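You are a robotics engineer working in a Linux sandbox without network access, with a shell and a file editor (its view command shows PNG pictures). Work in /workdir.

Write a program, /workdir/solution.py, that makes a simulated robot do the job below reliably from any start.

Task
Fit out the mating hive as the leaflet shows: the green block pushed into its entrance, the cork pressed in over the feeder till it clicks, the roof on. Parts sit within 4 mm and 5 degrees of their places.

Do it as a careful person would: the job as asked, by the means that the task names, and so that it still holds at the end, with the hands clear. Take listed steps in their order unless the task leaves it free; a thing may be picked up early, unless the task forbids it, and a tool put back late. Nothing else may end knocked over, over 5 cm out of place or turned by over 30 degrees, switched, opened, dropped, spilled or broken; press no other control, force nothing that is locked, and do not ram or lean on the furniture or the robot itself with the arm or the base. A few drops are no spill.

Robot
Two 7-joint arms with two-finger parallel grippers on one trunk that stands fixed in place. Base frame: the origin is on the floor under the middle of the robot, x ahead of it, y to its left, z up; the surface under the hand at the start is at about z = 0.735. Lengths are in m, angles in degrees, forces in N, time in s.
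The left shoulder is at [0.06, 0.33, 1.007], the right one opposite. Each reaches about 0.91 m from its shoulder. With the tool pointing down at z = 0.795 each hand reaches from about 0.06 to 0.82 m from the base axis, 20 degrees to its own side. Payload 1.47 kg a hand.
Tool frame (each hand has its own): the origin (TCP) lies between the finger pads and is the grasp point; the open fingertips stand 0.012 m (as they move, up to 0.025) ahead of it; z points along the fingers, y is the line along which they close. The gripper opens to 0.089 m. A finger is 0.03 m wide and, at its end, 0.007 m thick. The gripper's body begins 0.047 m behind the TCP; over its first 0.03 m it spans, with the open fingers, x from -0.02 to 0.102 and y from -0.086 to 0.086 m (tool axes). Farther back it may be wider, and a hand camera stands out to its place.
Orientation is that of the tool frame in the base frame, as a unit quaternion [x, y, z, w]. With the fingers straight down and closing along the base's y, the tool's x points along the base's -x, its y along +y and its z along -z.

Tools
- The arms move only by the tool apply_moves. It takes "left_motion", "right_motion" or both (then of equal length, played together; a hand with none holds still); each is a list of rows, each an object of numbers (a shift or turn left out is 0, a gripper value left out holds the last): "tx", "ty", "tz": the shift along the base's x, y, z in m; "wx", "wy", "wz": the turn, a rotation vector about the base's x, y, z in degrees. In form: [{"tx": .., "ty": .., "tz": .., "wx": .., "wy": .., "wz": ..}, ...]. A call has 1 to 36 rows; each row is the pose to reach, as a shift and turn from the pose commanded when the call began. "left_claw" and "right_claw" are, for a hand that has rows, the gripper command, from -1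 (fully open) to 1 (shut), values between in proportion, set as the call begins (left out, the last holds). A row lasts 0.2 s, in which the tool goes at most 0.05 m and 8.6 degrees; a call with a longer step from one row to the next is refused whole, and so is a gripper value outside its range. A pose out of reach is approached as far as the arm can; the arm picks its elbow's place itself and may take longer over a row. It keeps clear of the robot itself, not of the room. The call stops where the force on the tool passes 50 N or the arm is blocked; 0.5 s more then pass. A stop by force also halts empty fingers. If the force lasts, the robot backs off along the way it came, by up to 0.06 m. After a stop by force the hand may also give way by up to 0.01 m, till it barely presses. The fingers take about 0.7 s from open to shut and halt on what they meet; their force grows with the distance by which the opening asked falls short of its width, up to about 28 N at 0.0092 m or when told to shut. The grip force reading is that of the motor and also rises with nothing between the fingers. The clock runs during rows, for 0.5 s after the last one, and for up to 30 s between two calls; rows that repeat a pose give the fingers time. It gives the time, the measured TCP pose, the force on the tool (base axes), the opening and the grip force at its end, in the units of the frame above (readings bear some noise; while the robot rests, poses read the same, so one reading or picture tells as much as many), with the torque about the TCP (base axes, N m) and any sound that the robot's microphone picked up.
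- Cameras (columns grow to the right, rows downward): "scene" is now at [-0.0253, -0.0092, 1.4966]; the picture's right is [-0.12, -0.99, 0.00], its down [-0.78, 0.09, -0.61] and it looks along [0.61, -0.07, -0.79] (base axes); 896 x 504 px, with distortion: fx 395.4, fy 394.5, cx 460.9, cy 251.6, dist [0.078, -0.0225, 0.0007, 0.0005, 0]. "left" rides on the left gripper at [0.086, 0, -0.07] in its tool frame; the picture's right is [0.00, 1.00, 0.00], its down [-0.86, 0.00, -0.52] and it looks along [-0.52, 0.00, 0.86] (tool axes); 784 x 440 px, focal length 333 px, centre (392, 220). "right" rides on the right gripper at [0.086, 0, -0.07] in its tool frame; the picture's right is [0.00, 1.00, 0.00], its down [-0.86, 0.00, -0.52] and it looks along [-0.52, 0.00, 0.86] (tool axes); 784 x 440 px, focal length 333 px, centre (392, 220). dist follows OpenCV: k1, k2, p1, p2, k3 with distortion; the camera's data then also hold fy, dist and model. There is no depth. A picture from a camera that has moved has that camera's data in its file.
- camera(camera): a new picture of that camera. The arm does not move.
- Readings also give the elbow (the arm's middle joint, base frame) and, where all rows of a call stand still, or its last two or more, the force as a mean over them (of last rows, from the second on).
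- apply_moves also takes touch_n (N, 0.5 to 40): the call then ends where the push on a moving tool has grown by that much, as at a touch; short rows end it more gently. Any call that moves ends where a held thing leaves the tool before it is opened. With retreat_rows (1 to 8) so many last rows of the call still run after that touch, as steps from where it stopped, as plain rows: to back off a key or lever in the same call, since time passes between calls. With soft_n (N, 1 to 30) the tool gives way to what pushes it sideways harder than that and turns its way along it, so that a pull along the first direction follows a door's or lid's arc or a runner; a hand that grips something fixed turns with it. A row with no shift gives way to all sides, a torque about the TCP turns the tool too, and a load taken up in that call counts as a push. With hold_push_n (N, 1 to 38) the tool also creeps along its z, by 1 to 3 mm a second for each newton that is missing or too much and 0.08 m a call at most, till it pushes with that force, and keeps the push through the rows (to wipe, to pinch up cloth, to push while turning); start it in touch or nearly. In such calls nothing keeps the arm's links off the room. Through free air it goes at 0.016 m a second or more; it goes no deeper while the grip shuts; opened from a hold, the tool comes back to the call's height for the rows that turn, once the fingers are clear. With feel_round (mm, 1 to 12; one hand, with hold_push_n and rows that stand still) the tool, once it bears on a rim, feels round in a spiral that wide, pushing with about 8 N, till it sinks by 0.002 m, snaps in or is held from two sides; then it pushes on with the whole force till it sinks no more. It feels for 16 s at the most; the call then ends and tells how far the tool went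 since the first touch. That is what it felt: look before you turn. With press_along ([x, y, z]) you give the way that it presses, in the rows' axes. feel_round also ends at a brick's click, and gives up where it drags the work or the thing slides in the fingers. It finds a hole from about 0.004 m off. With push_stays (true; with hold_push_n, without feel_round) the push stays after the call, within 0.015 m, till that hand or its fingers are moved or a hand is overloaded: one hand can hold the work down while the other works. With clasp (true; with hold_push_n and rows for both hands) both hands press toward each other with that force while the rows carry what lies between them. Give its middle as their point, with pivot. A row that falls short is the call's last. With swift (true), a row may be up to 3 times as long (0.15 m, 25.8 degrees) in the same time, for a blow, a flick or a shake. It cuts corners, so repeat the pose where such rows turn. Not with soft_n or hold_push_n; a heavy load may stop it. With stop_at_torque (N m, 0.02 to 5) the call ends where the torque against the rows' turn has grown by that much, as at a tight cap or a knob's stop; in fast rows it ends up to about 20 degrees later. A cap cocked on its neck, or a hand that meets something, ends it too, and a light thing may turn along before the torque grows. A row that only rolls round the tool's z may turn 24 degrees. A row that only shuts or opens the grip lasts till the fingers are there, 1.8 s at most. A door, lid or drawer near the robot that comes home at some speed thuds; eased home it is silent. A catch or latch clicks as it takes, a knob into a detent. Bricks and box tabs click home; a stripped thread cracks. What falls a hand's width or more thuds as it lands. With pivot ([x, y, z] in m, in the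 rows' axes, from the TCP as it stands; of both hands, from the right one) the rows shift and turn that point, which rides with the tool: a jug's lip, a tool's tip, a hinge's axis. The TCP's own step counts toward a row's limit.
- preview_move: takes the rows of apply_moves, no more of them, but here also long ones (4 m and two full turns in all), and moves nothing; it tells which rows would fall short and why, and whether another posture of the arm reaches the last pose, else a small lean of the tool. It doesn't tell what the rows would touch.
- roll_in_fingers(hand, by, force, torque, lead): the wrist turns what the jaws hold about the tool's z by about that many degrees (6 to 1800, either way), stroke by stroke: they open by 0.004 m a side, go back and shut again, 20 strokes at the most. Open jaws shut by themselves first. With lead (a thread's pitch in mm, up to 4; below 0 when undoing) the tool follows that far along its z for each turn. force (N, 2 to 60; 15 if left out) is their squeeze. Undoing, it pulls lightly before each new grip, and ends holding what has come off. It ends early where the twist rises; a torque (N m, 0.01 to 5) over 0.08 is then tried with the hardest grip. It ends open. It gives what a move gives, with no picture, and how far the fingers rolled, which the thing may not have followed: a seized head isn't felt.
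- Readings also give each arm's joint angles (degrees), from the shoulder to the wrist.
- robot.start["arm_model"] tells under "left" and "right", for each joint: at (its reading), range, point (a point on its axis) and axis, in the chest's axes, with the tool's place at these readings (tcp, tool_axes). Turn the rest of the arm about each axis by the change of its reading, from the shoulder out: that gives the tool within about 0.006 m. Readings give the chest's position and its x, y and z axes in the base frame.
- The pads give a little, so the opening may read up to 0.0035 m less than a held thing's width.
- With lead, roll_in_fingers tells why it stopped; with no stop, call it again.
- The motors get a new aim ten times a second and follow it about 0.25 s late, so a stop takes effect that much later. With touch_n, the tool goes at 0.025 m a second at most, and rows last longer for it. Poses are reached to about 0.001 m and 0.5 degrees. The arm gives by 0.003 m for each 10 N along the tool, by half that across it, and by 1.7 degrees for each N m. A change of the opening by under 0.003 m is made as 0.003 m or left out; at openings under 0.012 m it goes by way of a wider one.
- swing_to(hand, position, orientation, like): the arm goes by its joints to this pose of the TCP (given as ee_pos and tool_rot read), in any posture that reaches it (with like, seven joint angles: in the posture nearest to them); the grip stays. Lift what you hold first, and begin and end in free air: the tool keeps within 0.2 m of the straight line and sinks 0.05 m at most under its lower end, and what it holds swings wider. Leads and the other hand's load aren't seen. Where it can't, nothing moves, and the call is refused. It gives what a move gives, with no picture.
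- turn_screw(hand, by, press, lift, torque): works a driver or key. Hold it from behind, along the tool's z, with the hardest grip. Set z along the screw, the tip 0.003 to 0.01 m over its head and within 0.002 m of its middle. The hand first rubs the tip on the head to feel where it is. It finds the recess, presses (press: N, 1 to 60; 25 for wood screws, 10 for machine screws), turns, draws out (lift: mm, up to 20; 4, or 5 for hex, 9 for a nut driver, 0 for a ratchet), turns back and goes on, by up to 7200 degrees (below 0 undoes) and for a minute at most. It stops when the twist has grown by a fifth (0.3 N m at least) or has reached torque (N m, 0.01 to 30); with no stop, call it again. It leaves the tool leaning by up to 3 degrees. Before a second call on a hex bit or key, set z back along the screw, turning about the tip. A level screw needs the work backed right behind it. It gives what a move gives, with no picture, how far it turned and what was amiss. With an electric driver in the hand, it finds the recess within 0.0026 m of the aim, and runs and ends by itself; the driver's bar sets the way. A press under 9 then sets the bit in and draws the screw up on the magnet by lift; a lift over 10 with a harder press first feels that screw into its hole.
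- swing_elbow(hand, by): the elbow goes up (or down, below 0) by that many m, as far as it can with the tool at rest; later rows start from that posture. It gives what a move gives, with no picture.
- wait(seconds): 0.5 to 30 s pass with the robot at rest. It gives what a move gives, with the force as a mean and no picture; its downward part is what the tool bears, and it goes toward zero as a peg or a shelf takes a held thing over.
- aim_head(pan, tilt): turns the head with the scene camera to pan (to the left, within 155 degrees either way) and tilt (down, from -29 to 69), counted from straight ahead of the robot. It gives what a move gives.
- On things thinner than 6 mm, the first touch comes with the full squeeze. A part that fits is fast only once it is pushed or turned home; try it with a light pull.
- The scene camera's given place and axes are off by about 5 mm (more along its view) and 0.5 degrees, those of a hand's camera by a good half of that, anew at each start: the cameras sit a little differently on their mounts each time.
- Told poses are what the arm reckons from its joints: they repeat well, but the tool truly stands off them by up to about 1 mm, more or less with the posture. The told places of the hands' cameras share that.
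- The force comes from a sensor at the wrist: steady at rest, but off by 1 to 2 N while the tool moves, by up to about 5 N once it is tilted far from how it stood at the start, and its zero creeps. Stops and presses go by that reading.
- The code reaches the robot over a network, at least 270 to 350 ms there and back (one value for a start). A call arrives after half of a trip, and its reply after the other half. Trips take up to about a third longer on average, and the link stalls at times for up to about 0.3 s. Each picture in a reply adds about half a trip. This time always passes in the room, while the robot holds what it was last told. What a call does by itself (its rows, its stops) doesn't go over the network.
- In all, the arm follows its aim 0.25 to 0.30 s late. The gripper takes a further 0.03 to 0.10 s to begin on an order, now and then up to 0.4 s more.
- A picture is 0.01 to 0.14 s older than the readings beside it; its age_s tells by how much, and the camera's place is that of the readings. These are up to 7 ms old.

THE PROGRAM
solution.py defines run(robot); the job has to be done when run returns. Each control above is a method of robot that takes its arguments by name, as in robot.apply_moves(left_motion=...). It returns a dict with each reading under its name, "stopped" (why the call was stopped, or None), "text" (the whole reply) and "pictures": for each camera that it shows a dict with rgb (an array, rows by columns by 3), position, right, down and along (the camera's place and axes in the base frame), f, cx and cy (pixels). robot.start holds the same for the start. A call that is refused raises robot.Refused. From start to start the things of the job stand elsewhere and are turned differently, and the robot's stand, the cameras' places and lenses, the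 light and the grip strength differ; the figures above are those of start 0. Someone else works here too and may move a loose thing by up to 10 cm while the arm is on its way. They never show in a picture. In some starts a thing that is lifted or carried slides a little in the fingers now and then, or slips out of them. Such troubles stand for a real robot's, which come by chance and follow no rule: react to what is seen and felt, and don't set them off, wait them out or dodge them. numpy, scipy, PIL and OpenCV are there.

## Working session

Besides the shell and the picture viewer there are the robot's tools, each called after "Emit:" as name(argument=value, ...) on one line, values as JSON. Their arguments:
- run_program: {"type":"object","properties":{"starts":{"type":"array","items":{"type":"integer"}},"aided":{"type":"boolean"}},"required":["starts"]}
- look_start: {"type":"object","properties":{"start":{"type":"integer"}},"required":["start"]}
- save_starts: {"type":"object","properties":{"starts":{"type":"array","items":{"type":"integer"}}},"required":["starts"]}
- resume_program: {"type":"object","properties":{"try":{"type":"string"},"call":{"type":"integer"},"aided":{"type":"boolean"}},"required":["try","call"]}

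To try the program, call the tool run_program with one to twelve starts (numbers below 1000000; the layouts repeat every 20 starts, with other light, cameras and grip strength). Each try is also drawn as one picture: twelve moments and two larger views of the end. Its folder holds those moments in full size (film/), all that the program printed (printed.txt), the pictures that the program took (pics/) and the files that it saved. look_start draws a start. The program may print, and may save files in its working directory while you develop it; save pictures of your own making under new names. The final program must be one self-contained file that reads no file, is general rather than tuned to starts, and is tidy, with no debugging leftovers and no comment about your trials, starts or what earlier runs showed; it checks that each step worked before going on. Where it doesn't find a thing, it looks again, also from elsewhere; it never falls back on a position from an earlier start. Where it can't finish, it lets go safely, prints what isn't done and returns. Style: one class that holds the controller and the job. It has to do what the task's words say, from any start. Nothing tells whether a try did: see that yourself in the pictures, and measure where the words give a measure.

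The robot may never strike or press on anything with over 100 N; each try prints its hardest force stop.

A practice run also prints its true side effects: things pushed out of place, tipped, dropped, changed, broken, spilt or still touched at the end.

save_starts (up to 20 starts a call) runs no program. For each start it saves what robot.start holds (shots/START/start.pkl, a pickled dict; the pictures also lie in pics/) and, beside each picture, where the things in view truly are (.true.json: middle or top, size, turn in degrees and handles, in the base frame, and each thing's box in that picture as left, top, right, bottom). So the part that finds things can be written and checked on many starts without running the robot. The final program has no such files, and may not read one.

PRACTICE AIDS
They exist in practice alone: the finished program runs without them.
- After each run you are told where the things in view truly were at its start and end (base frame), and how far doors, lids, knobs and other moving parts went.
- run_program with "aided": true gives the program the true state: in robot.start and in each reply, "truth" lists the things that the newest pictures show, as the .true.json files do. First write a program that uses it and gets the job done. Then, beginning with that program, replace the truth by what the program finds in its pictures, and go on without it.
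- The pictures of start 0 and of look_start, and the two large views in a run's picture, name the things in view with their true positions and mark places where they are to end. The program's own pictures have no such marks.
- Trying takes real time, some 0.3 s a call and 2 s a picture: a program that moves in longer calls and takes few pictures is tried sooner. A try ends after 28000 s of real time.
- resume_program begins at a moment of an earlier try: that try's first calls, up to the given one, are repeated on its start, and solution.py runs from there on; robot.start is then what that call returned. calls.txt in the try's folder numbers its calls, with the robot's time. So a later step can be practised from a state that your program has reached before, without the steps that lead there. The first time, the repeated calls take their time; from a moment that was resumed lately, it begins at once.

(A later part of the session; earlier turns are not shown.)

```bash
cd /workdir/dev; cat src/10_geometry.py src/20_shapes.py
```

```text
"""Fits out the mating hive: entrance block, queen excluder, feeder, frames, crown board, cork, roof.

Every thing has a model made of convex solids. The models are matched to the pictures to find the
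things, and they are used to choose grasps that leave room for the hand. Lengths are in mm, angles
in degrees, forces in N; a pose is a 4 x 4 matrix.
"""
from contextlib import suppress
from functools import cache
from itertools import combinations, islice, product
from types import SimpleNamespace as Record

import cv2
import numpy as np
from numpy.linalg import inv, norm
from scipy.spatial import ConvexHull
from scipy.spatial.transform import Rotation


# ---------------------------------------------------------------- geometry

def pose(shift=(0, 0, 0), turn=(0, 0, 0)):
    """The pose with this origin and this rotation vector."""
    matrix = np.eye(4)
    matrix[:3, :3] = cv2.Rodrigues(np.radians(turn, dtype=float))[0]
    matrix[:3, 3] = shift
    return matrix


def shifted(x=0, y=0, z=0):
    return pose((x, y, z))


def turned(x=0, y=0, z=0):
    return pose(turn=(x, y, z))


def turn_of(matrix):
    return Rotation.from_matrix(matrix[:3, :3]).as_rotvec(degrees=True)


def yaw_of(matrix):
    return np.degrees(np.arctan2(matrix[1, 0], matrix[0, 0]))


def slant(matrix):
    """The angle between a pose's z axis and the vertical."""
    return np.degrees(np.arccos(np.clip(matrix[2, 2], -1, 1)))


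def apart(a, b):
    """The distance and the angle between two poses."""
    return norm(a[:3, 3] - b[:3, 3]), norm(turn_of(inv(a) @ b))


def near(a, b, distance, angle):
    return bool(norm(a[:3, 3] - b[:3, 3]) < distance and apart(a, b)[1] < angle)


def changed(record, **fields):
    return Record(**{**vars(record), **fields})


def carried(matrix, points):
    return np.asarray(points, float) @ matrix[:3, :3].T + matrix[:3, 3]


def unit(vectors):
    return vectors / (norm(vectors, axis=-1, keepdims=True) + 1e-12)


def box(x, y, z):
    """Corners of a box; each extent is a pair of limits or a half width."""
    return np.array(list(product(*[(-e, e) if np.isscalar(e) else e for e in (x, y, z)])), float)


def drum(radius, z, x=0):
    """Corners of an upright cylinder between the two heights z."""
    angles = np.radians(np.arange(0, 360, 15))
    return np.array([(x + radius * np.cos(a), radius * np.sin(a), h) for a in angles for h in z])


def make_shape(solids, spacing=3.0):
    """Turns (colour, corners) solids into face planes and points along the edges."""
    planes, colours, owner, points, tangents = [], [], [], [], []
    for index, (colour, corners) in enumerate(solids):
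        faces = ConvexHull(corners).equations
        faces = faces[np.unique(faces.round(4) + 0.0, axis=0, return_index=True)[1]]
        planes += list(faces)
        colours += [list(COLOURS).index(colour)] * len(faces)
        owner += [index] * len(faces)
        on_face = np.abs(corners @ faces[:, :3].T + faces[:, 3]) < 1e-3
        for a, b in combinations(range(len(corners)), 2):
            if np.sum(on_face[a] & on_face[b]) >= 2:
                edge = corners[b] - corners[a]
                count = max(1, round(norm(edge) / spacing))
                points += [corners[a] + edge * (k + 0.5) / count for k in range(count)]
                tangents += [unit(edge)] * count
    planes, corners = np.array(planes), np.vstack([corners for _, corners in solids])
    low, high = corners.min(0), corners.max(0)
    return Record(normals=planes[:, :3], offsets=-planes[:, 3], colours=np.array(colours),
                  owner=np.array(owner), first=np.searchsorted(owner, range(len(solids))),
                  points=np.array(points), tangents=np.array(tangents), corners=corners,
                  low=low, high=high, middle=(low + high) / 2)


def cast(shape, in_camera, rays):
    """Depth at which each camera ray meets the shape (or inf), and the face it meets (or -1)."""
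    to_shape = inv(in_camera)
    origin, rays = to_shape[:3, 3], rays @ to_shape[:3, :3].T + 1e-9
    depth, face = np.full(len(rays), np.inf), np.full(len(rays), -1)
    bounds = np.sort([(shape.low - origin) / rays, (shape.high - origin) / rays], axis=0)
    near = np.flatnonzero(np.maximum(bounds[0].max(1), 0) < bounds[1].min(1))
    if len(near):
        slope = rays[near] @ shape.normals.T + 1e-12
        cross = (shape.offsets - shape.normals @ origin) / slope
        inward = np.where(slope < 0, cross, -np.inf)
        enter = np.maximum.reduceat(inward, shape.first, axis=1)
        leave = np.minimum.reduceat(np.where(slope > 0, cross, np.inf), shape.first, axis=1)
        enter[(enter >= leave) | (enter <= 0)] = np.inf
        depth[near] = enter.min(1)
        face[near] = np.where(shape.owner == enter.argmin(1)[:, None], inward, -np.inf).argmax(1)
        face[np.isinf(depth)] = -1
    return depth, face


def room(points, shape, where, enough=25.0):
    """How far the nearest of the points keeps from a shape, up to `enough`."""
    local = (points - where[:3, 3]) @ where[:3, :3]
    local = local[np.all((local > shape.low - enough) & (local < shape.high + enough), axis=1)]
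    if not len(local):
        return enough
    outside = np.maximum.reduceat(local @ shape.normals.T - shape.offsets, shape.first, axis=1)
    return min(enough, outside.min())


# ---------------------------------------------------------------- the things

# Mean and spread of each colour's tint: red over green, blue over green and lightness (see tint_of).
COLOURS = {
    "blue": ((-0.47, 0.54, 0.0), (0.11, 0.13, 1.3)),
    "red": ((1.9, -0.14, -1.0), (0.42, 0.14, 0.9)),
    "green": ((-0.93, -0.54, -0.7), (0.17, 0.14, 0.9)),
    "yellow": ((0.28, -1.39, -0.1), (0.09, 0.2, 0.9)),
    "felt": ((-0.33, -0.01, -0.5), (0.07, 0.06, 0.45)),
    "pine": ((0.32, -0.48, 0.4), (0.08, 0.08, 1.1)),
    "ply": ((0.29, -0.44, -0.4), (0.07, 0.08, 1.0)),
    "beech": ((0.5, -0.43, -0.3), (0.07, 0.08, 1.0)),
    "cork": ((0.49, -0.48, 0.1), (0.07, 0.07, 0.8)),
    "wax": ((0.58, -1.3, -1.0), (0.12, 0.3, 0.8)),
    "steel": ((-0.06, 0.15, 0.2), (0.11, 0.14, 1.4)),
    "white": ((-0.04, 0.04, 0.7), (0.1, 0.1, 0.9)),
    "black": ((-0.05, 0.12, -1.5), (0.1, 0.1, 0.5)),
    "hole": ((0.3, -0.15, -1.7), (0.3, 0.18, 0.55)),
    "table": ((0.34, -0.15, -0.8), (0.08, 0.06, 0.45)),
}
COLOUR_MEANS, COLOUR_SPREADS = np.transpose(list(COLOURS.values()), (1, 0, 2))

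TABLE = 735
# The hive's x runs toward the feeder's bay, and the entrance is in the wall at -y.
RIM, LEDGE, FLOOR = 126, 118, 12
ENTRANCE_X, RAILS_X, FEEDER_X, HOLE_X = -35, 45, 76.5, 77
HIVE_NOTCHES = (19, -15, -49, -83)
RACK_NOTCHES = (63, 21, -21, -63)


def hive_solids():
    door = (ENTRANCE_X - 25, ENTRANCE_X + 25)
    solids = [("ply", box(114, 68, (0, FLOOR))),
              ("yellow", box((-85, 15), (-108, -68), (0, FLOOR))),
              ("blue", box((-114, door[0]), (-68, -52), (FLOOR, 102))),
              ("blue", box(door, (-68, -52), (31, 102))),
              ("blue", box((door[1], 114), (-68, -52), (FLOOR, 102))),
              ("blue", box(114, (52, 68), (FLOOR, 102)))]
    teeth = np.reshape(sorted([-107, 107] + [x + e for x in HIVE_NOTCHES for e in (-9, 9)]), (-1, 2))
    for side in (-1, 1):
        ledge = (52 * side, 61 * side)
        solids += [("blue", box((102 * side, 114 * side), 52, (FLOOR, 102))),
                   ("blue", box((107 * side, 114 * side), 61, (102, RIM))),
                   ("blue", box(114, (61 * side, 68 * side), (102, RIM))),
                   ("ply", box((102 * side, 107 * side), 52, (102, LEDGE)))]
        solids += [("ply", box((RAILS_X + 3 * s, RAILS_X + 6.5 * s), (47 * side, 52 * side), (FLOOR, 102)))
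                   for s in (-1, 1)]
        solids += [("ply", np.vstack([box((a, b), ledge, (102, LEDGE - 2)),
                                      box((a + 2, b - 2), ledge, [LEDGE])])) for a, b in teeth]
    return solids


def frame_solids():
    return [("pine", box(8, 60, (-14, 0))), ("pine", box(7, 40.5, (-96, -91))),
            ("pine", box(7, (-47, -40.5), (-96, -14))), ("pine", box(7, (40.5, 47), (-96, -14))),
            ("wax", box(1, 40.5, (-91, -14)))]


def excluder_solids():
    return [("steel", box(2, 51, (-103, 0)))]


def rack_solids():
    solids = [("beech", box((-88, 131), 66, (0, 10)))]
    teeth = np.reshape(sorted([-87, 87] + [x + e for x in RACK_NOTCHES for e in (-10.5, 10.5)]), (-1, 2))
    for side in (-1, 1):
        rail = (52 * side, 66 * side)
        solids += [("beech", box(87, rail, (85, 100))),
                   ("beech", box((109 + 4.5 * side, 109 + 14 * side), 45, (10, 35)))]
        solids += [("beech", box(tuple(x), rail, (100, 104))) for x in teeth]
        solids += [("beech", box(tuple(x), rail, (10, 85))) for x in teeth[[0, -1]]]
    return solids


def feeder_solids():
    solids = [("red", box(20, 47, (0, 3))), ("white", box(20, 5, (58, 102)))]
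    for side in (-1, 1):
        solids += [("red", box((20 * side, 23 * side), 50, (0, 102))),
                   ("red", box(20, (47 * side, 50 * side), (0, 102)))]
    return solids


def block_solids():
    return [("green", np.vstack([box(29, (-19, 3), (0.9, 21.1)), box(29, (-18.1, 2.1), (0, 22))])),
            ("green", np.vstack([box(24, (2, 17.5), (0, 18)), box(22, [19], (1.5, 16.5))]))]


def board_solids():
    return [("pine", box(106, 60, (0, 6))), ("beech", box(40, 9, (6, 24))),
            ("hole", drum(11, (1, 6.02), HOLE_X))]


def cork_solids():
    return [("cork", np.vstack([drum(15, (6, 22.5)), drum(13.6, [24])])), ("cork", drum(10.5, (0, 6)))]


def roof_solids():
    solids = [("white", np.vstack([box(123, 77, (0, 34)), box(123, [0], [58])])),
              ("white", box(128, 9, (60, 82)))]
    return solids + [("felt", np.vstack([box(128, [0], (59, 63)), box(128, [y], (33.5, 37.5))]))
                     for y in (-83, 83)]


def leaflet_solids():
    return [("white", np.vstack([box(210, (-97, -92), [4]), box(210, (53, 58), [265])]))]


def fingertip(opening):
    """How far the fingertips stand ahead of the TCP; the fingers swing on links 55 long."""
    return np.sqrt(55 ** 2 - (opening / 2 - 8.9) ** 2) - 30.5


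def finger_solids(opening):
    """For each finger its pad, plate, rib, joint and link; the link's knuckle swings out as the fingers shut."""
    out, back = 54.5 - 0.133 * opening, -65 - 0.18 * opening
    link = np.vstack([box(9, (8, 22), [-50]), box(9, [out], (back - 3, back + 5)), box(9, [out - 28], [back - 20])])
    pieces = (box(15.2, (0.4, 2), (-38, -0.5)), box(16.3, (2, 6.9), (-37, -2.7)),
              box(10.8, (6.9, 12), (-45, -11)), box(17, (5, 19), (-54, -38)), link)
    return [("black", (corners + (0, opening / 2, fingertip(opening))) * (1, side, 1))
            for side in (-1, 1) for corners in pieces]


def wrist_solids():
    """The gripper's body, the wrist and its bulge behind it, and the hand camera on its bracket."""
    return [("white", np.vstack([box(20, 50, [-47]), box(25, 52, [-85]), drum(37, [-150])])),
            ("white", drum(39, (-290, -150))),
            ("white", box((-54, -20), 19, (-150, -82))),
            ("black", np.vstack([box([20], 22, (-110, -67)), box([97], 15, (-100, -66)),
                                 box([105], 15, (-95, -82))]))]
```

```bash
cd /workdir/dev; cat src/30_vision.py
```

```text
# ---------------------------------------------------------------- vision

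# How far a pose may be off, along and about x, y and z.
STANDING = (30, 30, 0.5, 0.08, 0.08, 10)
FLAT = (30, 30, 0.01, 0.01, 0.01, 0.01)
SEATED = (1, 1, 1, 0.5, 0.5, 0.7)
ANYHOW = (8, 8, 8, 8, 8, 8)


def tint_of(rgb):
    """Red over green and blue over green, both made independent of the exposure, and the lightness."""
    level = np.log((np.clip(rgb, 0, 255) + 12) / (275 - np.clip(rgb, 0, 255)))
    light = level.mean(-1, keepdims=True)
    return np.concatenate([(level[..., ::2] - level[..., 1:2]) * np.exp(-light / 4), light], -1)


def likeness(tint, colour):
    """From 0 to 1: how well a tint suits a colour, given by name or by index."""
    index = list(COLOURS).index(colour) if isinstance(colour, str) else colour
    distance = np.sum(((tint - COLOUR_MEANS[index]) / COLOUR_SPREADS[index]) ** 2, -1)
    return 1 / (1 + (distance / 6) ** 3)


def make_view(picture):
    """A picture as a pinhole view. `hiders` lists the (shape, pose) pairs that may stand in the way."""
    where = np.eye(4)
    axes = np.column_stack([picture["right"], picture["down"], picture["along"]])
    where[:3, :3], where[:3, 3] = Rotation.from_matrix(axes).as_matrix(), 1000 * np.array(picture["position"])
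    focal = np.array([picture["f"], picture.get("fy", picture["f"])])
    centre = np.array([picture["cx"], picture["cy"]]) - 0.5
    rgb = np.asarray(picture["rgb"], np.float32)
    if picture.get("dist") is not None:
        lens = np.array([[focal[0], 0, centre[0]], [0, focal[1], centre[1]], [0, 0, 1]])
        rgb = cv2.undistort(rgb, lens, np.array(picture["dist"], float))
    return Record(told=where, pose=where, focal=focal, centre=centre, rgb=cv2.GaussianBlur(rgb, (0, 0), 0.6),
                  size=np.array(rgb.shape[1::-1]), cast=np.zeros(3), hiders=[])


def project(view, points):
    return points[..., :2] / np.maximum(points[..., 2:], 1) * view.focal + view.centre


def rays_through(view, pixels):
    return np.column_stack([(pixels - view.centre) / view.focal, np.ones(len(pixels))])


def on_level(view, pixels, height):
    """Where the rays through these pixels come down to a height."""
    rays = rays_through(view, pixels) @ view.pose[:3, :3].T
    return view.pose[:3, 3] + rays * (height - view.pose[2, 3]) / np.minimum(rays[:, 2:], -1e-3)


def inside(view, pixels, border=0):
    return np.all((pixels >= border) & (pixels <= view.size - 1 - border), axis=-1)


def sample(view, pixels):
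    return cv2.remap(view.rgb, pixels.astype(np.float32), None, cv2.INTER_CUBIC, borderMode=cv2.BORDER_REPLICATE)


def pixel_grid(low, high, step):
    return np.stack(np.meshgrid(*[np.arange(a, b + step / 2, step) for a, b in zip(low, high)]), -1)


def colour_cast(view):
    """By how much this camera's tints are off, judged by the wood of the table."""
    pixels = pixel_grid((0, 0), view.size - 1, 4)
    tint = tint_of(sample(view, pixels)).reshape(-1, 3)
    spots = on_level(view, pixels.reshape(-1, 2), TABLE)
    off = tint[np.all(np.abs(spots[:, :2] - (480, -150)) < (220, 550), axis=1)] - COLOURS["table"][0]
    return np.median(off[np.all(np.abs(off) < (0.27, 0.21, 1.0), axis=1)], axis=0)


def known_scene(view, pixels):
    """Depth and colour of the nearest of the view's hiders at each pixel; beyond them lies the table."""
    rays, to_camera = rays_through(view, pixels), inv(view.pose)
    depths, colours = np.full(len(pixels), np.inf), np.full(len(pixels), list(COLOURS).index("table"))
    for shape, where in view.hiders:
        depth, face = cast(shape, to_camera @ where, rays)
        nearer = depth < depths
        depths[nearer], colours[nearer] = depth[nearer], shape.colours[face[nearer]]
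    return depths, colours


def depth_of(view, pixels):
    return known_scene(view, pixels)[0]


def expected_edges(view, shape, in_camera):
    """The edge points of a shape that should show plainly, with the faces on their two sides."""
    points = carried(in_camera, shape.points)
    index = np.flatnonzero((points[:, 2] > 20) & inside(view, project(view, points), 5))
    pixels, depth = project(view, points[index]), points[index, 2]
    along = unit(project(view, points[index] + 0.1 * shape.tangents[index] @ in_camera[:3, :3].T) - pixels)
    across = along[:, ::-1] * (-1, 1)
    hits = [cast(shape, in_camera, rays_through(view, pixels + step * across)) for step in (-1.5, -0.03, 0.03, 1.5)]
    faces = np.array([face for _, face in hits])
    colours, normals = np.where(faces < 0, -1, shape.colours[faces]), shape.normals[faces]
    same = (colours[1:] == colours[:-1]) & ((faces[1:] < 0) | (np.sum(normals[1:] * normals[:-1], -1) > 0.6))
    upward = normals @ (view.pose @ in_camera)[2, :3]
    lighter = upward[3] - upward[0]
    plain = (same[0] & same[2] & (faces[1] != faces[2]) & (np.minimum(hits[1][0], hits[2][0]) > depth - 1)
             & ((colours[0] != colours[3]) | (np.abs(lighter) > 0.5)))
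    for step in (-3, 3):
        plain[plain] = depth_of(view, (pixels + step * across)[plain]) > depth[plain] - 2
    return Record(points=shape.points[index[plain]], pixels=pixels[plain], along=along[plain],
                  across=across[plain], colours=colours[[0, 3]][:, plain], lighter=lighter[plain])


def find_edges(view, shape, in_camera, reach):
    """Looks up to `reach` pixels across each expected edge for a step between the right colours."""
    edges = expected_edges(view, shape, in_camera)
    edges.strength = np.zeros(len(edges.pixels))
    if not len(edges.pixels):
        return edges
    steps = np.arange(-reach - 2.5, reach + 2.6, 0.5)
    line = edges.pixels[:, None] + steps[:, None] * edges.across[:, None]
    rgb = np.mean([sample(view, line + k * edges.along[:, None]) for k in (-1.5, -0.5, 0.5, 1.5)], axis=0)
    tint = tint_of(rgb) - view.cast
    before, after, steps = tint[:, :-8], tint[:, 8:], steps[4:-4]
    slope = norm(rgb[:, 5:-3] - rgb[:, 3:-5] + (rgb[:, 6:-2] - rgb[:, 2:-6]) / 2, axis=2) / 2
    first, second = edges.colours[:, :, None]
    suits = (np.where(first < 0, 1 - 0.7 * likeness(before, second), likeness(before, first))
             * np.where(second < 0, 1 - 0.7 * likeness(after, first), likeness(after, second))
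             * ((first != second) | ((after - before)[..., 2] * edges.lighter[:, None] > 0)))
    peak = np.pad((slope[:, 1:-1] >= slope[:, 2:]) & (slope[:, 1:-1] > slope[:, :-2]), ((0, 0), (1, 1)))
    strength = peak * np.clip((slope - 3) / (slope + 12), 0, 1) * suits ** 0.4
    best = np.clip((strength * np.exp(-0.4 * (steps / reach) ** 2)).argmax(1), 1, len(steps) - 2)
    rows = np.arange(len(best))
    left, top, right = (slope[rows, best + k] for k in (-1, 0, 1))
    offset = steps[best] + 0.25 * np.clip((left - right) / (left - 2 * top + right - 1e-9), -1, 1)
    edges.pixels = edges.pixels + offset[:, None] * edges.across
    edges.strength = strength[rows, best]
    return edges


def unknown(start, spread):
    """A pose to be fitted; `spread` tells how far it may shift along and turn about its own axes."""
    return Record(start=start, pose=start, spread=np.array(spread, float))


def chained(links):
    matrix = np.eye(4)
    for link in links:
        matrix = matrix @ getattr(link, "pose", link)
    return matrix


def edge_errors(unknowns, view, chain, edges):
    """The edges' errors in pixels, and how these change with the unknown poses."""
    points = carried(chained(chain), edges.points)
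    errors = np.sum((project(view, points) - edges.pixels) * edges.across, axis=1)
    pull = edges.across * view.focal / points[:, 2:]
    pull = np.column_stack([pull, -np.sum(pull * points[:, :2], axis=1) / points[:, 2]])
    slopes = np.zeros((len(points), 6 * len(unknowns)))
    for (slot, item), (place, link) in product(enumerate(unknowns), enumerate(chain, 1)):
        if link is item:
            local = pull @ chained(chain[:place])[:3, :3]
            lever = carried(chained(chain[place:]), edges.points)
            slopes[:, 6 * slot:6 * slot + 6] = np.hstack([local, np.radians(np.cross(lever, local))])
    return errors, slopes


def adjust(unknowns, sightings, reaches=(8, 4, 2, 2)):
    """Moves the unknown poses till the models lie on the pictures' edges.

    A sighting is (view, shape, chain); the product of its chain of poses and unknowns is
    the shape's pose in the camera. Gives, for each, the share and the number of edge points met.
    """
    stiffness = np.concatenate([item.spread for item in unknowns]) ** -2.0
    for reach in reaches:
        found = [find_edges(view, shape, chained(chain), reach) for view, shape, chain in sightings]
        for scale in reach * np.array([0.8, 0.5, 0.35, 0.25, 0.25]):
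            drift = [inv(item.start) @ item.pose for item in unknowns]
            gradient = stiffness * np.concatenate([np.r_[d[:3, 3], turn_of(d)] for d in drift])
            curvature, met = np.diag(stiffness), []
            for (view, _, chain), edges in zip(sightings, found):
                errors, slopes = edge_errors(unknowns, view, chain, edges)
                weights = 2 * edges.strength ** 2 / (1 + (errors / scale) ** 2) ** 2
                curvature += slopes.T @ (slopes * weights[:, None])
                gradient += slopes.T @ (errors * weights)
                met.append((np.abs(errors) < 1) & (edges.strength > 0.15))
            steps = -np.linalg.solve(curvature, gradient).reshape(-1, 6)
            for item, step in zip(unknowns, steps):
                item.pose = item.pose @ pose(step[:3], step[3:])
    return [Record(share=m.sum() / max(len(m), 1), count=int(m.sum()), expected=len(m)) for m in met]


def colour_match(view, shape, where):
    """How well the picture has the shape's colours where it should show (0 to 1), and how much of it shows."""
    in_camera = inv(view.pose) @ where
    corners = np.clip(project(view, carried(in_camera, shape.corners)), -view.size / 2, 1.5 * view.size)
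    pixels = pixel_grid(corners.min(0), corners.max(0), max(np.ptp(corners, axis=0).max() / 45, 0.5)).reshape(-1, 2)
    depth, face = cast(shape, in_camera, rays_through(view, pixels))
    shows = (face >= 0) & inside(view, pixels) & (depth < depth_of(view, pixels) + 1)
    if shows.sum() < 10:
        return 0.0, 0.0
    tint = tint_of(sample(view, pixels[None, shows]))[0] - view.cast
    return likeness(tint, shape.colours[face[shows]]).mean(), shows.sum() / np.sum(face >= 0)


def patches(view, colour):
    """Middles of the patches of a colour that known things don't account for, the largest first."""
    pixels = pixel_grid((0, 0), view.size - 2, 2)
    mask = likeness(tint_of(sample(view, pixels)) - view.cast, colour) > 0.5
    known = np.zeros(mask.shape, np.uint8)
    known[mask] = np.isfinite(depth_of(view, pixels[mask]))
    mask = (mask & (cv2.dilate(known, np.ones((3, 3))) == 0)).astype(np.uint8)
    mask = cv2.morphologyEx(mask, cv2.MORPH_OPEN, np.ones((2, 2)))
    _, _, stats, middles = cv2.connectedComponentsWithStats(cv2.morphologyEx(mask, cv2.MORPH_CLOSE, np.ones((5, 5))))
    areas = 4 * stats[1:, cv2.CC_STAT_AREA]
    return [(2 * middles[1 + k], areas[k]) for k in np.argsort(-areas)]


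def distinct(poses, distance, angle):
    chosen = []
    for where in poses:
        if not any(near(where, other, distance, angle) for other in chosen):
            chosen.append(where)
    return chosen


def standing_poses(view, shape, colour, yaws):
    """Rough poses at which the shape, standing on the table, covers patches of its colour."""
    results, tried = [], []
    for pixel, area in patches(view, colour):
        spot = on_level(view, pixel[None], TABLE + shape.middle[2])[0]
        size = norm(shape.high - shape.low) / 2
        radius = size * view.focal[0] / carried(inv(view.pose), spot)[2]
        if area < 0.02 * radius ** 2 or norm(spot[:2]) > 1100 or any(norm(spot - s) < size / 2 for s in tried):
            continue
        tried.append(spot)
        step = radius / 15
        window = pixel_grid(pixel - 19 * step, pixel + 19 * step, step)
        field = pixel_grid(pixel - 31 * step, pixel + 31 * step, step)
        tint = tint_of(sample(view, field)) - view.cast
        free = inside(view, field) & np.isinf(depth_of(view, field.reshape(-1, 2))).reshape(field.shape[:2])
        gains = {c: ((likeness(tint, c) - 0.5) * free).astype(np.float32) for c in set(shape.colours)}
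        rays = rays_through(view, window.reshape(-1, 2))
        for yaw in yaws:
            standing = turned(z=yaw) @ pose(-shape.middle)
            face = cast(shape, inv(view.pose) @ pose(spot) @ standing, rays)[1].reshape(window.shape[:2])
            drawn = np.where(face < 0, -1, shape.colours[face])
            score = sum(cv2.matchTemplate(gain, (drawn == c).astype(np.float32), cv2.TM_CCORR)
                        for c, gain in gains.items())
            _, best, _, corner = cv2.minMaxLoc(score)
            moved = on_level(view, (pixel + (np.array(corner) - 12) * step)[None], spot[2])[0]
            results.append((best, pose(moved) @ standing))
        if len(tried) == 5:
            break
    return distinct([where for score, where in sorted(results, key=lambda result: -result[0]) if score > 0], 30, 25)[:4]


def levelled(shape, start, spread):
    """The chain for fitting a shape whose spread is given about its middle, with z along the vertical."""
    level = pose(carried(start, shape.middle), (0, 0, yaw_of(start)))
    return [unknown(level, spread), inv(level) @ start]


def match(views, shape, start, spread=STANDING, reaches=(10, 6, 3, 2)):
    """Fits a shape from a rough pose and rates how well the pictures bear it out."""
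    chain = levelled(shape, start, spread)
    found = adjust(chain[:1], [(view, shape, [inv(view.pose)] + chain) for view in views], reaches)
    count, expected = np.sum([(f.count, f.expected) for f in found], axis=0)
    colours, shown = np.transpose([colour_match(view, shape, chained(chain)) for view in views])
    return Record(pose=chained(chain), count=count, expected=expected, share=count / max(expected, 1),
                  colour=colours @ shown / (shown.sum() + 1e-9), shown=shown.max())


def vagueness(view, shape, where, spread):
    """How uncertain a fit of the shape in this view would be in its worst direction."""
    chain = [inv(view.pose)] + levelled(shape, where, spread)
    slopes = edge_errors(chain[1:2], view, chain, expected_edges(view, shape, chained(chain)))[1]
    return np.sqrt(np.diag(inv(slopes.T @ slopes + np.diag(chain[1].spread ** -2.0))).max())


def best_of(results):
    return max(filter(None, results), key=lambda r: r.share * r.colour * r.shown ** 0.3, default=None)


def right_way_round(views, shape, result):
    """A match, or the one half a turn from it where the pictures speak clearly for that."""
    other = match(views, shape, result.pose @ turned(z=180))
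    return other if 3 * other.count - other.expected > 3 * result.count - result.expected + 10 else result


def slots_right_way(views, shape, where):
    """Of the four poses in which the excluder has the same outline, the one that suits its slots."""
    y, z = pixel_grid((-48, -100), (48, -3), 1).reshape(-1, 2).T
    slotted = (np.abs((y + 43.5) % 29 - 14.5) < 12) & ((z + 19.1) % 8.3 < 4.2) & (np.abs(z + 54.4) < 40) & (abs(y) < 42)

    def contrast(option, view):
        side = 2 * np.sign(carried(inv(option), view.pose[:3, 3])[0])
        points = carried(inv(view.pose) @ option, np.column_stack([np.full(len(y), side), y, z]))
        pixels = project(view, points)
        shows = inside(view, pixels) & (depth_of(view, pixels) > points[:, 2])
        light = tint_of(sample(view, pixels[None]))[0, shows, 2]
        return -np.sum((light - light.mean()) * slotted[shows]) if shows.any() else 0

    options = [where @ pose(shape.middle, (turn, 0, 0)) @ pose(-shape.middle) for turn in range(0, 360, 90)]
    return max(options, key=lambda option: sum(contrast(option, view) for view in views) + 30 * option[2, 2])


def skin_of(shape, random, count=220):
    """Points strewn over what shows of a shape from six sides, with their faces and the area of each."""
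    size = shape.high - shape.low
    area = 2 * np.sum(np.prod(size) / size) / count
    points, faces = [], []
    for axis, side in product(range(3), (-1, 1)):
        eye = shape.middle + 1e4 * side * np.eye(3)[axis]
        rays = random.uniform(shape.low, shape.high, (int(np.prod(size) / size[axis] / area) + 1, 3)) - eye
        depth, face = cast(shape, pose(-eye), rays)
        points.append(eye + rays[face >= 0] * depth[face >= 0, None])
        faces.append(face[face >= 0])
    return np.vstack(points) - shape.middle, np.concatenate(faces), area


def evidence_in(view, colours):
    """Maps of half the size: the known things' depth, and how much better than theirs each colour suits."""
    pixels = pixel_grid((0, 0), view.size - 2, 2)
    tint = tint_of(sample(view, pixels)) - view.cast
    depth, known = (values.reshape(pixels.shape[:2]) for values in known_scene(view, pixels.reshape(-1, 2)))
    explained = np.maximum(likeness(tint, known), 0.35)
    spots = on_level(view, pixels.reshape(-1, 2), TABLE + 60).reshape(*pixels.shape[:2], 3)
    on_table = np.all(np.abs(spots[..., :2] - (500, -100)) < (330, 620), axis=-1)
    gains = np.array([(likeness(tint, colour) - explained) * on_table for colour in colours])
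    return Record(depth=depth, gains=np.pad(gains[:, 1:-1, 1:-1], ((0, 0), (1, 1), (1, 1))))


def tumbled_poses(views, shape, around, radius):
    """Rough poses, in any attitude and within `radius` of a point, that explain what else is in the views."""
    random = np.random.default_rng(0)
    points, faces, area = skin_of(shape, random)
    colours, kinds = np.unique(shape.colours[faces], return_inverse=True)
    maps = [evidence_in(view, colours) for view in views]

    def worth(middles, turns):
        axes = turns.as_matrix().transpose(0, 2, 1)
        spots, normals = points @ axes + middles[:, None], shape.normals[faces] @ axes
        sunk = np.maximum(TABLE - 2 - spots[..., 2].min(1), 0) + np.maximum(norm(middles - around, axis=1) - radius, 0)
        total = -40 * area * sunk / 10
        for view, evidence in zip(views, maps):
            local = (spots - view.pose[:3, 3]) @ view.pose[:3, :3]
            facing = np.maximum(-np.sum(normals @ view.pose[:3, :3] * unit(local), axis=-1), 0)
            column, row = np.clip(project(view, local) / 2 + 0.5, 0, view.size // 2 - 1).astype(int).transpose(2, 0, 1)
            shows = local[..., 2] < evidence.depth[row, column] + 2
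            total += area * np.sum(evidence.gains[kinds, row, column] * facing * shows, axis=1)
        return total

    middles = []
    for view, evidence in zip(views, maps):
        pixels = 2 * np.argwhere(cv2.blur(evidence.gains.max(0), (3, 3)) > 0.3)[:, ::-1]
        pixels = pixels[random.integers(len(pixels), size=20000)] if len(pixels) else pixels
        middles.append(on_level(view, pixels, TABLE + 170 * random.random((len(pixels), 1)) ** 1.5))
    middles = random.permutation(np.vstack(middles))
    middles = middles[norm(middles - around, axis=1) < radius][:8000]
    if not len(middles):
        return []
    rests = Rotation.create_group("O")
    turns = (Rotation.from_rotvec(random.normal(size=(len(middles), 3)) * (0.25, 0.25, 0))
             * Rotation.from_rotvec(random.random((len(middles), 1)) * (0, 0, np.pi / 2))
             * rests[random.integers(len(rests), size=len(middles))])
    scores = worth(middles, turns)
    for keep, step in zip((400, 300, 200, 150, 100, 80, 60, 60, 60, 60), np.geomspace(1, 0.15, 10)):
        parents = np.repeat(np.argsort(-scores)[:keep], 4000 // keep).reshape(-1, 4000 // keep)
        noise = random.normal(size=(*parents.shape, 6)) * step * (np.arange(parents.shape[1]) > 0)[:, None]
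        middles = middles[parents.ravel()] + noise.reshape(-1, 6)[:, :3] * norm(shape.high - shape.low) / 12
        turns = Rotation.from_rotvec(0.25 * noise.reshape(-1, 6)[:, 3:]) * turns[parents.ravel()]
        scores = worth(middles, turns)
        best = scores.reshape(parents.shape).argmax(1) + np.arange(len(parents)) * parents.shape[1]
        middles, turns, scores = middles[best], turns[best], scores[best]
    return distinct([pose(middles[k], turns[k].as_rotvec(degrees=True)) @ pose(-shape.middle)
                     for k in np.argsort(-scores) if scores[k] > 0], 12, 15)[:10]


def find_leaflet(views):
    """The pose at which the leaflet's foot and sides have white within them and the table without."""
    marks = [(x, 18 * side, side) for x in range(-180, 181, 72) for side in (-1, 1)]
    marks += [((210 - 18 * side) * end, up, side) for end in (-1, 1) for up in (40, 80, 120, 160) for side in (-1, 1)]
    across, up, side = np.transpose(marks)
    points = np.column_stack([across, 0.5 * up - 97, 0.866 * up + TABLE + 4])
    spots = np.pad(pixel_grid((500, -600), (1100, 400), 12).reshape(-1, 2), ((0, 0), (0, 1)))
    yaws = np.arange(-130, -49, 4)
    scores = np.zeros((len(yaws), len(spots)))
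    for view in views:
        tint = tint_of(view.rgb) - view.cast
        paper = likeness(tint, "white") - likeness(tint, "table")
        for score, yaw in zip(scores, yaws):
            pixels = project(view, carried(inv(view.pose), carried(turned(z=yaw), points) + spots[:, None]))
            score += cv2.remap(paper, pixels.astype(np.float32), None, cv2.INTER_LINEAR) @ side
    turn, spot = np.unravel_index(scores.argmax(), scores.shape)
    return pose(spots[spot] + (0, 0, TABLE), (0, 0, yaws[turn])) if scores.max() > 15 else None
```

```bash
cd /workdir/dev; cat src/40_reach.py; sed -n 1,260p src/50_job.py
```

```text
# ---------------------------------------------------------------- the hand and its grips

OPEN = 88.8
MOST_LEAN = 52
SHOULDERS = {"left": np.array([60.0, 330, 1007]), "right": np.array([60.0, -330, 1007])}
CAMERA = shifted(86.3, 0, -70.1) @ turned(y=-31.17) @ turned(z=90)
DOWN = turned(y=180)
RACK_PLACES = {"excluder": shifted(109, 0, 113),
               **{f"frame {k}": shifted(x, 0, 114) for k, x in enumerate(RACK_NOTCHES, 1)}}


def raised(where, height):
    return shifted(z=height) @ where


def spun(where, angle):
    """A pose turned about the vertical through its own origin."""
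    return pose(where[:3, 3], (0, 0, angle)) @ pose(-where[:3, 3]) @ where


def between(a, b, share):
    middle = a @ pose(turn=share * turn_of(inv(a) @ b))
    middle[:3, 3] = a[:3, 3] + share * (b[:3, 3] - a[:3, 3])
    return middle


def nearest_on(path, where):
    """The pose along a path that lies nearest to the given one."""
    poses = [between(a, b, share) for a, b in zip(path, path[1:]) for share in np.linspace(0, 1, 21)]
    return min(poses, key=lambda p: norm((p - where)[:3, 3]))


def heading(tool):
    """The way along the table in which the hand camera looks."""
    return np.degrees(np.arctan2(-tool[0, 1], tool[1, 1]))


def lean(tool):
    return 180 - slant(tool)


def bearing(side, tool):
    way = tool[:3, 3] - SHOULDERS[side]
    return np.degrees(np.arctan2(way[1], way[0]))


def twist(side, tool):
    """How far the wrist is rolled from the middle of its range."""
    return (heading(tool) - bearing(side, tool)) % 360 - 180


def stretch(side, tool):
    """The distance from the shoulder to the joint that bends the wrist; 649 is the straight arm."""
    way = carried(inv(tool), SHOULDERS[side])
    return np.hypot(way[2] + 247, norm(way[:2]) - 76)


def strain(side, tool):
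    """How awkward a pose is for an arm; infinite where it is out of reach."""
    span, roll, wrist = stretch(side, tool), abs(twist(side, tool)), carried(tool, (0, 0, -247))
    cramped = wrist[0] < 85 or norm(wrist[:2] - SHOULDERS[side][:2] * (1, -1)) < 225
    if not 150 < span < 634 or roll > 168 or lean(tool) > MOST_LEAN or cramped:
        return np.inf
    return (max(span - 590, 0) / 25) ** 2 + (max(220 - span, 0) / 35) ** 2 + (roll / 150) ** 6


@cache
def finger_shape(opening):
    return make_shape(finger_solids(opening), 5.0)


@cache
def wrist_points():
    return make_shape(wrist_solids(), 9.0).points


@cache
def hand_corners():
    return np.vstack([corners for _, corners in finger_solids(OPEN) + finger_solids(0) + wrist_solids()])


def grips(point, across, width, opening, tilts=(0,), cost=0.0):
    """Grips from above that shut along the direction `across` on a point 10 behind the fingertips."""
    return [Record(tool=pose(point) @ turned(z=across + flip) @ DOWN @ turned(y=tilt) @ shifted(z=10 - fingertip(width)),
                   width=width, opening=opening, cost=cost + (tilt / 30) ** 2, slanted=False)
            for flip in (-90, 90) for tilt in tilts]


def slanted_grips(point, across, width, opening, tilts=range(-180, 180, 15), backs=(0, 6, 12)):
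    """Grips for a part that has fallen over, with the fingers stopping some way short of the point."""
    return [changed(grip, tool=grip.tool @ shifted(z=-back), cost=3 + back / 10, slanted=True)
            for grip in grips(point, across, width, opening, tilts) for back in backs]


def approach(tool, grip):
    """The pose from which the fingers go in for a grip, and to which they come back."""
    way = -tool[:3, 2] if grip.slanted else unit((0, 0, 1) - tool[:3, 1] * tool[2, 1])
    return pose(25 * way) @ tool


def wall_grips():
    tilts = (0, 15, 30, -15)
    found = [grips((x, 60 * side, RIM - 22), 90, 16, 40, tilts, abs(x) / 100)
             for side in (-1, 1) for x in (-65, -30, 0, 30)]
    return sum(found + [grips((108 * side, 0, RIM - 22), 0, 12, 40, tilts, 1) for side in (-1, 1)], [])


def block_grips():
    by_ends = [grips((0, y, z), 0, 58, opening, (0, -8, -12, -16, -22, -28, 15, 30), (z - 15) / 6 + (80 - opening) / 20)
               for y in (-8, -17, -20) for z in (15, 19) for opening in (80, 68)]
    return sum(by_ends + [grips((0, 0, z), 90, 38, 50, (0, 15, 30), 1 + (z - 13) / 6) for z in (13, 18)], [])


def frame_grips():
    return sum([grips((0, y, 2 + tilt / 12), 0, 16, 28, [tilt], abs(y) / 15)
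                for y in (0, -20, 20) for tilt in (0, 15, 30, 40)], [])


def cork_grips():
    return sum([grips((0, 0, 18.5 + tilt / 5), across, 30, 44, [tilt])
                for across in range(0, 180, 20) for tilt in (0, 15, 30)], [])


def rescue_grips(name):
    """Further grips for a part that doesn't stand upright. A frame is taken by a side bar, clear of the wax."""
    found = []
    if name == "block":
        found = [slanted_grips((0, -6, 11), 0, 58, 74), slanted_grips((0, 0, 10), 90, 38, 52)]
    elif name == "cork":
        found = [slanted_grips((0, 0, 14), across, 30, 44, backs=(4, 10)) for across in range(0, 180, 20)]
    elif name == "feeder":
        found = [slanted_grips((0, y, z), 0, 46, 62, backs=[0]) for y in (-35, 0, 35) for z in (15, 50, 87)]
        found += [slanted_grips((0, 0, z), 90, 10, 30, (-50, -45, -40, 40, 45, 50), [0]) for z in (108, 111)]
    elif name.startswith("frame"):
        for y, z, side, tilt in product((-43.75, 43.75), (-55, -70), (-1, 1), (25, 35, 40, 45, 50, 55, 65)):
            back = 10 + (2.3 + 15.2 * np.cos(np.radians(tilt))) / np.sin(np.radians(tilt))
            found.append(slanted_grips((0, y, z), 90, 6.5, 20, [side * tilt], [back]))
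    return sum(found, [])


def make_things():
    """All things by name, the parts in the leaflet's order.

    `seats` are a part's right poses in the hive and `turns` the yaws at which it looks the same.
    A thing that sits in another has that as its `base`, and its pose there as its `place`.
    `aside` is how far the hand has to move sideways to see past the part. A part that touches down
    within `slack` of its seat is in. One that got lost has `last`, where its middle was, and is
    marked as `fallen` if it may lie anyhow.
    """
    def thing(name, solids, spacing, colour, handles=(), seat=None, turns=(0,), aside=0, slack=4):
        return Record(name=name, solids=solids, shape=make_shape(solids, spacing), colour=colour,
                      grips=list(handles), rescue=rescue_grips(name), turns=turns, aside=aside, slack=slack,
                      seats=[pose(seat, (0, 0, turn)) for turn in turns] if seat else [],
                      pose=None, base=None, place=None, last=None, fallen=False, fitted=False)

    things = {item.name: item for item in [
        thing("hive", hive_solids(), 4, "blue", wall_grips()),
        thing("rack", rack_solids(), 6, "pine"),
        thing("leaflet", leaflet_solids(), 8, "white"),
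        thing("block", block_solids(), 2, "green", block_grips(), (ENTRANCE_X, -71.2, FLOOR)),
        thing("excluder", excluder_solids(), 2, "steel", grips((0, 0, -12), 0, 4, 22, (0, 10, 18, 30)),
              (RAILS_X, 0, FLOOR + 103), (0, 180), slack=16),
        thing("feeder", feeder_solids(), 3, "red", grips((0, 0, 88), 90, 10, 34, (0, 8)),
              (FEEDER_X, 0, FLOOR), (0, 180), slack=16),
        *[thing(f"frame {k}", frame_solids(), 2.5, "pine", frame_grips(), (x, 0, 116), (0, 180), slack=7)
          for k, x in enumerate(HIVE_NOTCHES, 1)],
        thing("board", board_solids(), 3, "pine", grips((0, 0, 19), 90, 18, 40) + grips((0, 0, 22), 90, 18, 40, [15]),
              (0, 0, LEDGE), aside=90),
        thing("cork", cork_solids(), 2, "cork", cork_grips(), (HOLE_X, 0, LEDGE), range(0, 360, 20)),
        thing("roof", roof_solids(), 5, "felt",
              grips((0, 0, 75), 90, 18, 44) + grips((0, 0, 78), 90, 18, 44, (-15, 15)),
              (0, 0, RIM - 14), (0, 180), aside=130, slack=7)]}
    for name, place in RACK_PLACES.items():
        things[name].base, things[name].place = things["rack"], place
    return things


# ---------------------------------------------------------------- the job

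Setback = RuntimeError
# Rounds of views straight down: the camera's x, its way out from the middle of the table, and its heading.
OVERVIEWS = ([(470, 265, 0), (580, 265, -20)], [(500, 0, -20), (680, 150, -10)], [(380, 480, 20), (600, 480, 10)])
SURE = 0.72
SIDES = [turned(x=90), turned(x=-90), turned(y=90), turned(y=-90)]


class HiveFitter:
    """Controls both arms and works through the leaflet."""

    def __init__(self, robot):
        self.robot = robot
        self.things = make_things()
        self.parts = [thing for thing in self.things.values() if thing.seats]
        self.hive, self.rack, self.leaflet = (self.things[name] for name in ("hive", "rack", "leaflet"))
        self.hands = [Record(side=side, out=out, offset=np.zeros(3), mount=np.eye(4), holds=None, doubts=False)
                      for side, out in (("left", 1), ("right", -1))]
        self.casts = {}
        self.ground = None
        self.snags = []
        self.clicked = False
        self.take_in(robot.start)
        for hand in self.hands:
            hand.aim = hand.pose

    # ---- readings and motion

    def take_in(self, reply):
        """Notes a reply's readings. A hand's `offset` brings them in line with its camera's pose."""
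        self.reply = reply
        self.clicked |= any(sound in str(reply.get("heard")) for sound in ("snap", "click"))
        for hand in self.hands:
            hand.elbow_roll = abs(reply[f"{hand.side}_joint angles"][2])
            hand.told = 1000 * np.array(reply[f"{hand.side}_ee_pos"])
            hand.opening = 1000 * reply[f"{hand.side}_grip_width"]
            hand.force = np.array(reply[f"{hand.side}_contact_force"])
            hand.pose = pose(hand.told + hand.offset,
                             Rotation.from_quat(reply[f"{hand.side}_tool_rot"]).as_rotvec(degrees=True))
        self.follow()

    def follow(self):
        """Lets held things go with their hand, and the others with what they sit in."""
        for hand in self.hands:
            if hand.holds:
                hand.holds.pose = hand.pose @ inv(hand.grasp)
        for thing in self.parts:
            if thing.base:
                thing.pose = None if thing.base.pose is None else thing.base.pose @ thing.place

    def other(self, hand):
        return self.hands[hand is self.hands[0]]

    def holder(self, thing):
        return next((hand for hand in self.hands if hand.holds is thing), None)

    def move(self, hand, path, opening=None, step=40.0, pause=0, **options):
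        """Takes the tool through a list of poses. Tells whether it got to the last one."""
        start = pose(hand.offset) @ hand.aim
        poses = [start] * pause
        for a, b in zip([start] + path, path):
            distance, angle = apart(a, b)
            count = max(1, int(np.ceil(max(distance / step, angle / 8))))
            poses += [between(a, b, k / count) for k in range(1, count + 1)]
        if opening is not None:
            options[f"{hand.side}_claw"] = float(np.clip(1 - 2 * opening / OPEN, -1, 1))
        arrived = True
        while poses and arrived:
            count = next((k for k, p in enumerate(poses) if k == 36 or apart(start, p)[1] > 170), len(poses))
            rows = [np.r_[(p - start)[:3, 3] / 1000, turn_of(p @ inv(start))].tolist() for p in poses[:count]]
            options[f"{hand.side}_motion"] = [dict(zip(("tx", "ty", "tz", "wx", "wy", "wz"), row)) for row in rows]
            self.take_in(self.robot.apply_moves(**options))
            sent, end, poses = [start] + poses[:count], poses[count - 1], poses[count:]
            load = norm(hand.force)
            arrived = not self.reply["stopped"] and near(hand.pose, end, 5 + load, 3 + load / 8)
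            if self.reply["stopped"] and "touch_n" in options:
                end = nearest_on(sent, hand.pose)
            elif not arrived:
                end = hand.pose
            start, hand.aim = end, pose(-hand.offset) @ end
            self.check_grip(hand)
        return arrived

    def nudge(self, hand, way, **options):
        """Shifts the tool from where it was last told to be."""
        return self.move(hand, [pose(hand.offset + way) @ hand.aim], **options)

    def set_fingers(self, hand, opening):
        self.move(hand, [], opening, pause=1)

    def sink(self, hand, goal, touch=4.0, step=5.0):
        """Goes gently to a pose. Tells whether it got there without touching anything."""
        return self.move(hand, [goal], step=step, touch_n=touch)

    def swing(self, hand, goal):
        """Goes to a pose by the joints, ending with the elbow up."""
        like = [-hand.out * bearing(hand.side, goal), 0, 0, 110, 0, 70, hand.out * twist(hand.side, goal)]
        try:
            self.take_in(self.robot.swing_to(
                hand=hand.side, position=((goal[:3, 3] - hand.offset) / 1000).tolist(),
                orientation=Rotation.from_matrix(goal[:3, :3]).as_quat().tolist(), like=list(map(float, like))))
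        except self.robot.Refused:
            return False
        hand.aim = pose(-hand.offset) @ hand.pose
        return near(hand.pose, goal, 8, 4)

    def cruising(self, tool, load=None, grasp=None):
        """The same pose, high enough for the hand and its load to pass over everything."""
        tops = [carried(t.pose, t.shape.corners)[:, 2].max() for t in self.obstacles(load, self.leaflet)]
        low = carried(tool, hand_corners())[:, 2].min() - 3
        if load:
            low = min(low, carried(tool @ inv(grasp), load.shape.corners)[:, 2].min())
        return raised(tool, max(0, max(tops + [TABLE + RIM]) + 15 - low))

    def above(self, hand, tool):
        return self.cruising(tool, hand.holds, hand.holds and hand.grasp)

    def rise(self, hand):
        goal = self.above(hand, pose(hand.offset) @ hand.aim)
        if goal[2, 3] > hand.pose[2, 3] + 2:
            self.move(hand, [goal], step=20)

    def travel(self, hand, goal, opening=None):
        """Rises, crosses over with the wrist rolling the way that it can, and sinks to the goal."""
        self.rise(hand)
        start, end = self.above(hand, hand.pose), self.above(hand, goal)
        roll = np.diff([twist(hand.side, tool) + bearing(hand.side, tool) for tool in (start, end)])[0]
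        path = []
        for share in np.linspace(0, 1, int(max(apart(start, end)[0] / 36, abs(roll) / 7)) + 2)[1:-1]:
            tool = self.above(hand, spun(between(start, spun(end, -roll), share), roll * share))
            inward = pose(5 * unit((SHOULDERS[hand.side] - tool[:3, 3]) * (1, 1, 0)))
            while stretch(hand.side, tool) > 636:
                tool = inward @ tool
            path.append(tool)
        pause = max(0, 3 - len(path)) if opening is not None and abs(opening - hand.opening) > 5 else 0
        if not self.move(hand, path + [end] * (1 + pause), opening):
            if norm(hand.force) > 8:
                raise Setback("the hand met something on its way")
            self.nudge(hand, (0, 0, 60))
            if not (self.swing(hand, raised(end, 50)) and self.move(hand, [end])):
                raise Setback("the arm doesn't get there")
        if end[2, 3] > goal[2, 3] + 0.3 and not self.sink(hand, goal):
            raise self.snag(goal, "the hand met something on its way down")

    def park(self, hand):
        """Takes an empty hand out of the way, with its elbow up; a loaded one waits over the table."""
        rest = shifted(330, 530 * hand.out, 1080) @ turned(z=180) @ DOWN
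        if hand.holds:
            rest = pose((420, 330 * hand.out, TABLE), turn_of(hand.pose))
            rest = self.above(hand, spun(rest, 180 - heading(rest)))
        if not near(hand.pose, rest, 20, 20):
            self.travel(hand, rest, None if hand.holds else OPEN)
        if hand.elbow_roll > 40 and not hand.holds:
            self.swing(hand, rest)

    def check_grip(self, hand):
        """Notices a thing that has left the fingers."""
        if hand.holds and (hand.opening < max(hand.grip.width - 6, 0.6) or "left the tool" in str(self.reply["stopped"])):
            lost, hand.holds = hand.holds, None
            raise self.lose(lost, f"the {lost.name} slipped out of the fingers")

    def lose(self, thing, reason, fallen=True):
        """Forgets where a thing is, and gives the setback."""
        thing.last, thing.fallen = carried(thing.pose, thing.shape.middle), fallen and bool(thing.seats)
        thing.pose = thing.base = None
        self.follow()
        return Setback(reason)

    def snag(self, tool, reason, weight=1):
        """Notes a tool pose that didn't work, so that plans keep away from it, and gives the setback."""
        self.snags += [tool] * weight
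        return Setback(reason)

    # ---- seeing

    def view_of(self, camera, picture):
        view = make_view(picture)
        if camera not in self.casts:
            self.casts[camera] = colour_cast(view)
        view.cast = self.casts[camera]
        for hand in self.hands:
            if hand.side == camera:
                view.pose = view.told @ hand.mount
                hand.pose = view.told @ inv(CAMERA)
                hand.offset = hand.pose[:3, 3] - hand.told
                hand.lens = dict(focal=view.focal, centre=view.centre, size=view.size)
                view.hiders = [(finger_shape(round(hand.opening)), hand.pose)]
        self.follow()
        return view

    def look(self, camera):
        return self.view_of(camera, self.robot.camera(camera=camera)["pictures"][camera])

    def obstacles(self, *but):
        """The things whose poses are known, without the given ones and what sits in them."""
        return [t for t in self.things.values()
                if t.pose is not None and not any(b is not None and (t is b or t.base is b) for b in but)]

    def past_things(self, view, *but):
        """The view with all known things, but for the given ones, as hiders."""
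        return changed(view, hiders=view.hiders + [(t.shape, t.pose) for t in self.obstacles(*but)])

    def whole(self, thing):
        """The shape of a thing together with the parts that sit in it."""
        inner = [(colour, carried(part.place, corners))
                 for part in self.parts if part.base is thing for colour, corners in part.solids]
        return make_shape(thing.solids + inner, 4) if inner else thing.shape

    def calibrate(self, hand, views):
        """Finds how the camera sits on its hand from the outline of the open fingers."""
        solids = finger_solids(OPEN)
        pads = make_shape([s for k, s in enumerate(solids) if k % 5 < 3], 1.0)
        links = make_shape([s for k, s in enumerate(solids) if k % 5 >= 3])

        def fitted(start, rounds):
            tool = changed(unknown(inv(CAMERA), (3, 3, 3, 0.4, 0.4, 0.4)), pose=start)
            for reaches in rounds:
                sightings = [(changed(v, hiders=[(links, v.pose @ tool.pose)]), pads, [tool]) for v in views]
                tool.count = sum(found.count for found in adjust([tool], sightings, reaches))
            return tool

        best = inv(CAMERA)
        for across, along, rounds in ((3, (-9, -3, 3, 9), [(22, 16), (10, 5), (3, 2)]),
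                                      (1, (-2, 0, 2), [(4, 3), (2,)])):
            fits = [fitted(shifted(x, 0, z) @ best, rounds) for x in (-across, 0, across) for z in along]
            best = max(fits, key=lambda fit: fit.count).pose
        hand.mount = inv(best @ CAMERA)
        for view in views:
            view.pose = view.told @ hand.mount

    def search(self, view, thing):
        """The best match for a thing standing anywhere on the table in this view, or None."""
        shape, view = self.whole(thing), self.past_things(view, thing)
        starts = standing_poses(view, shape, thing.colour, range(0, 360 // len(thing.turns), 10))
        results = [match([view], shape, start) for start in starts]
        if results and len(thing.turns) == 1 and thing.grips:
            results = [right_way_round([view], shape, best_of(results))]
        return best_of([r for r in results if r.share > 0.48 and r.colour > 0.45 and r.shown > 0.1 and r.count > 20])

    def confirm(self, view, thing):
        """The match for a thing close to where it is thought to be, or None."""
        shape, views = self.whole(thing), [self.past_things(view, thing)]
        result = match(views, shape, thing.pose, reaches=(6, 3, 2, 2))
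        if result.share < 0.7:
            result = best_of([result, match(views, shape, thing.pose, reaches=(24, 12, 6, 3, 2))])
        if thing.name == "board":
            result = right_way_round(views, shape, result)
        return result if result.share * result.colour > 0.27 and result.count > 20 else None

    def put(self, thing, where):
        """Notes a thing's new pose; of those that look the same, the one nearest to the old pose."""
        old = where if thing.pose is None else thing.pose
        thing.pose = min((where @ turned(z=turn) for turn in thing.turns), key=lambda p: apart(p, old)[1])
        if thing.base:
            thing.place = inv(thing.base.pose) @ thing.pose
        self.follow()

    def observe(self, view, thing):
        """Brings a thing's pose up to date from a close view."""
```

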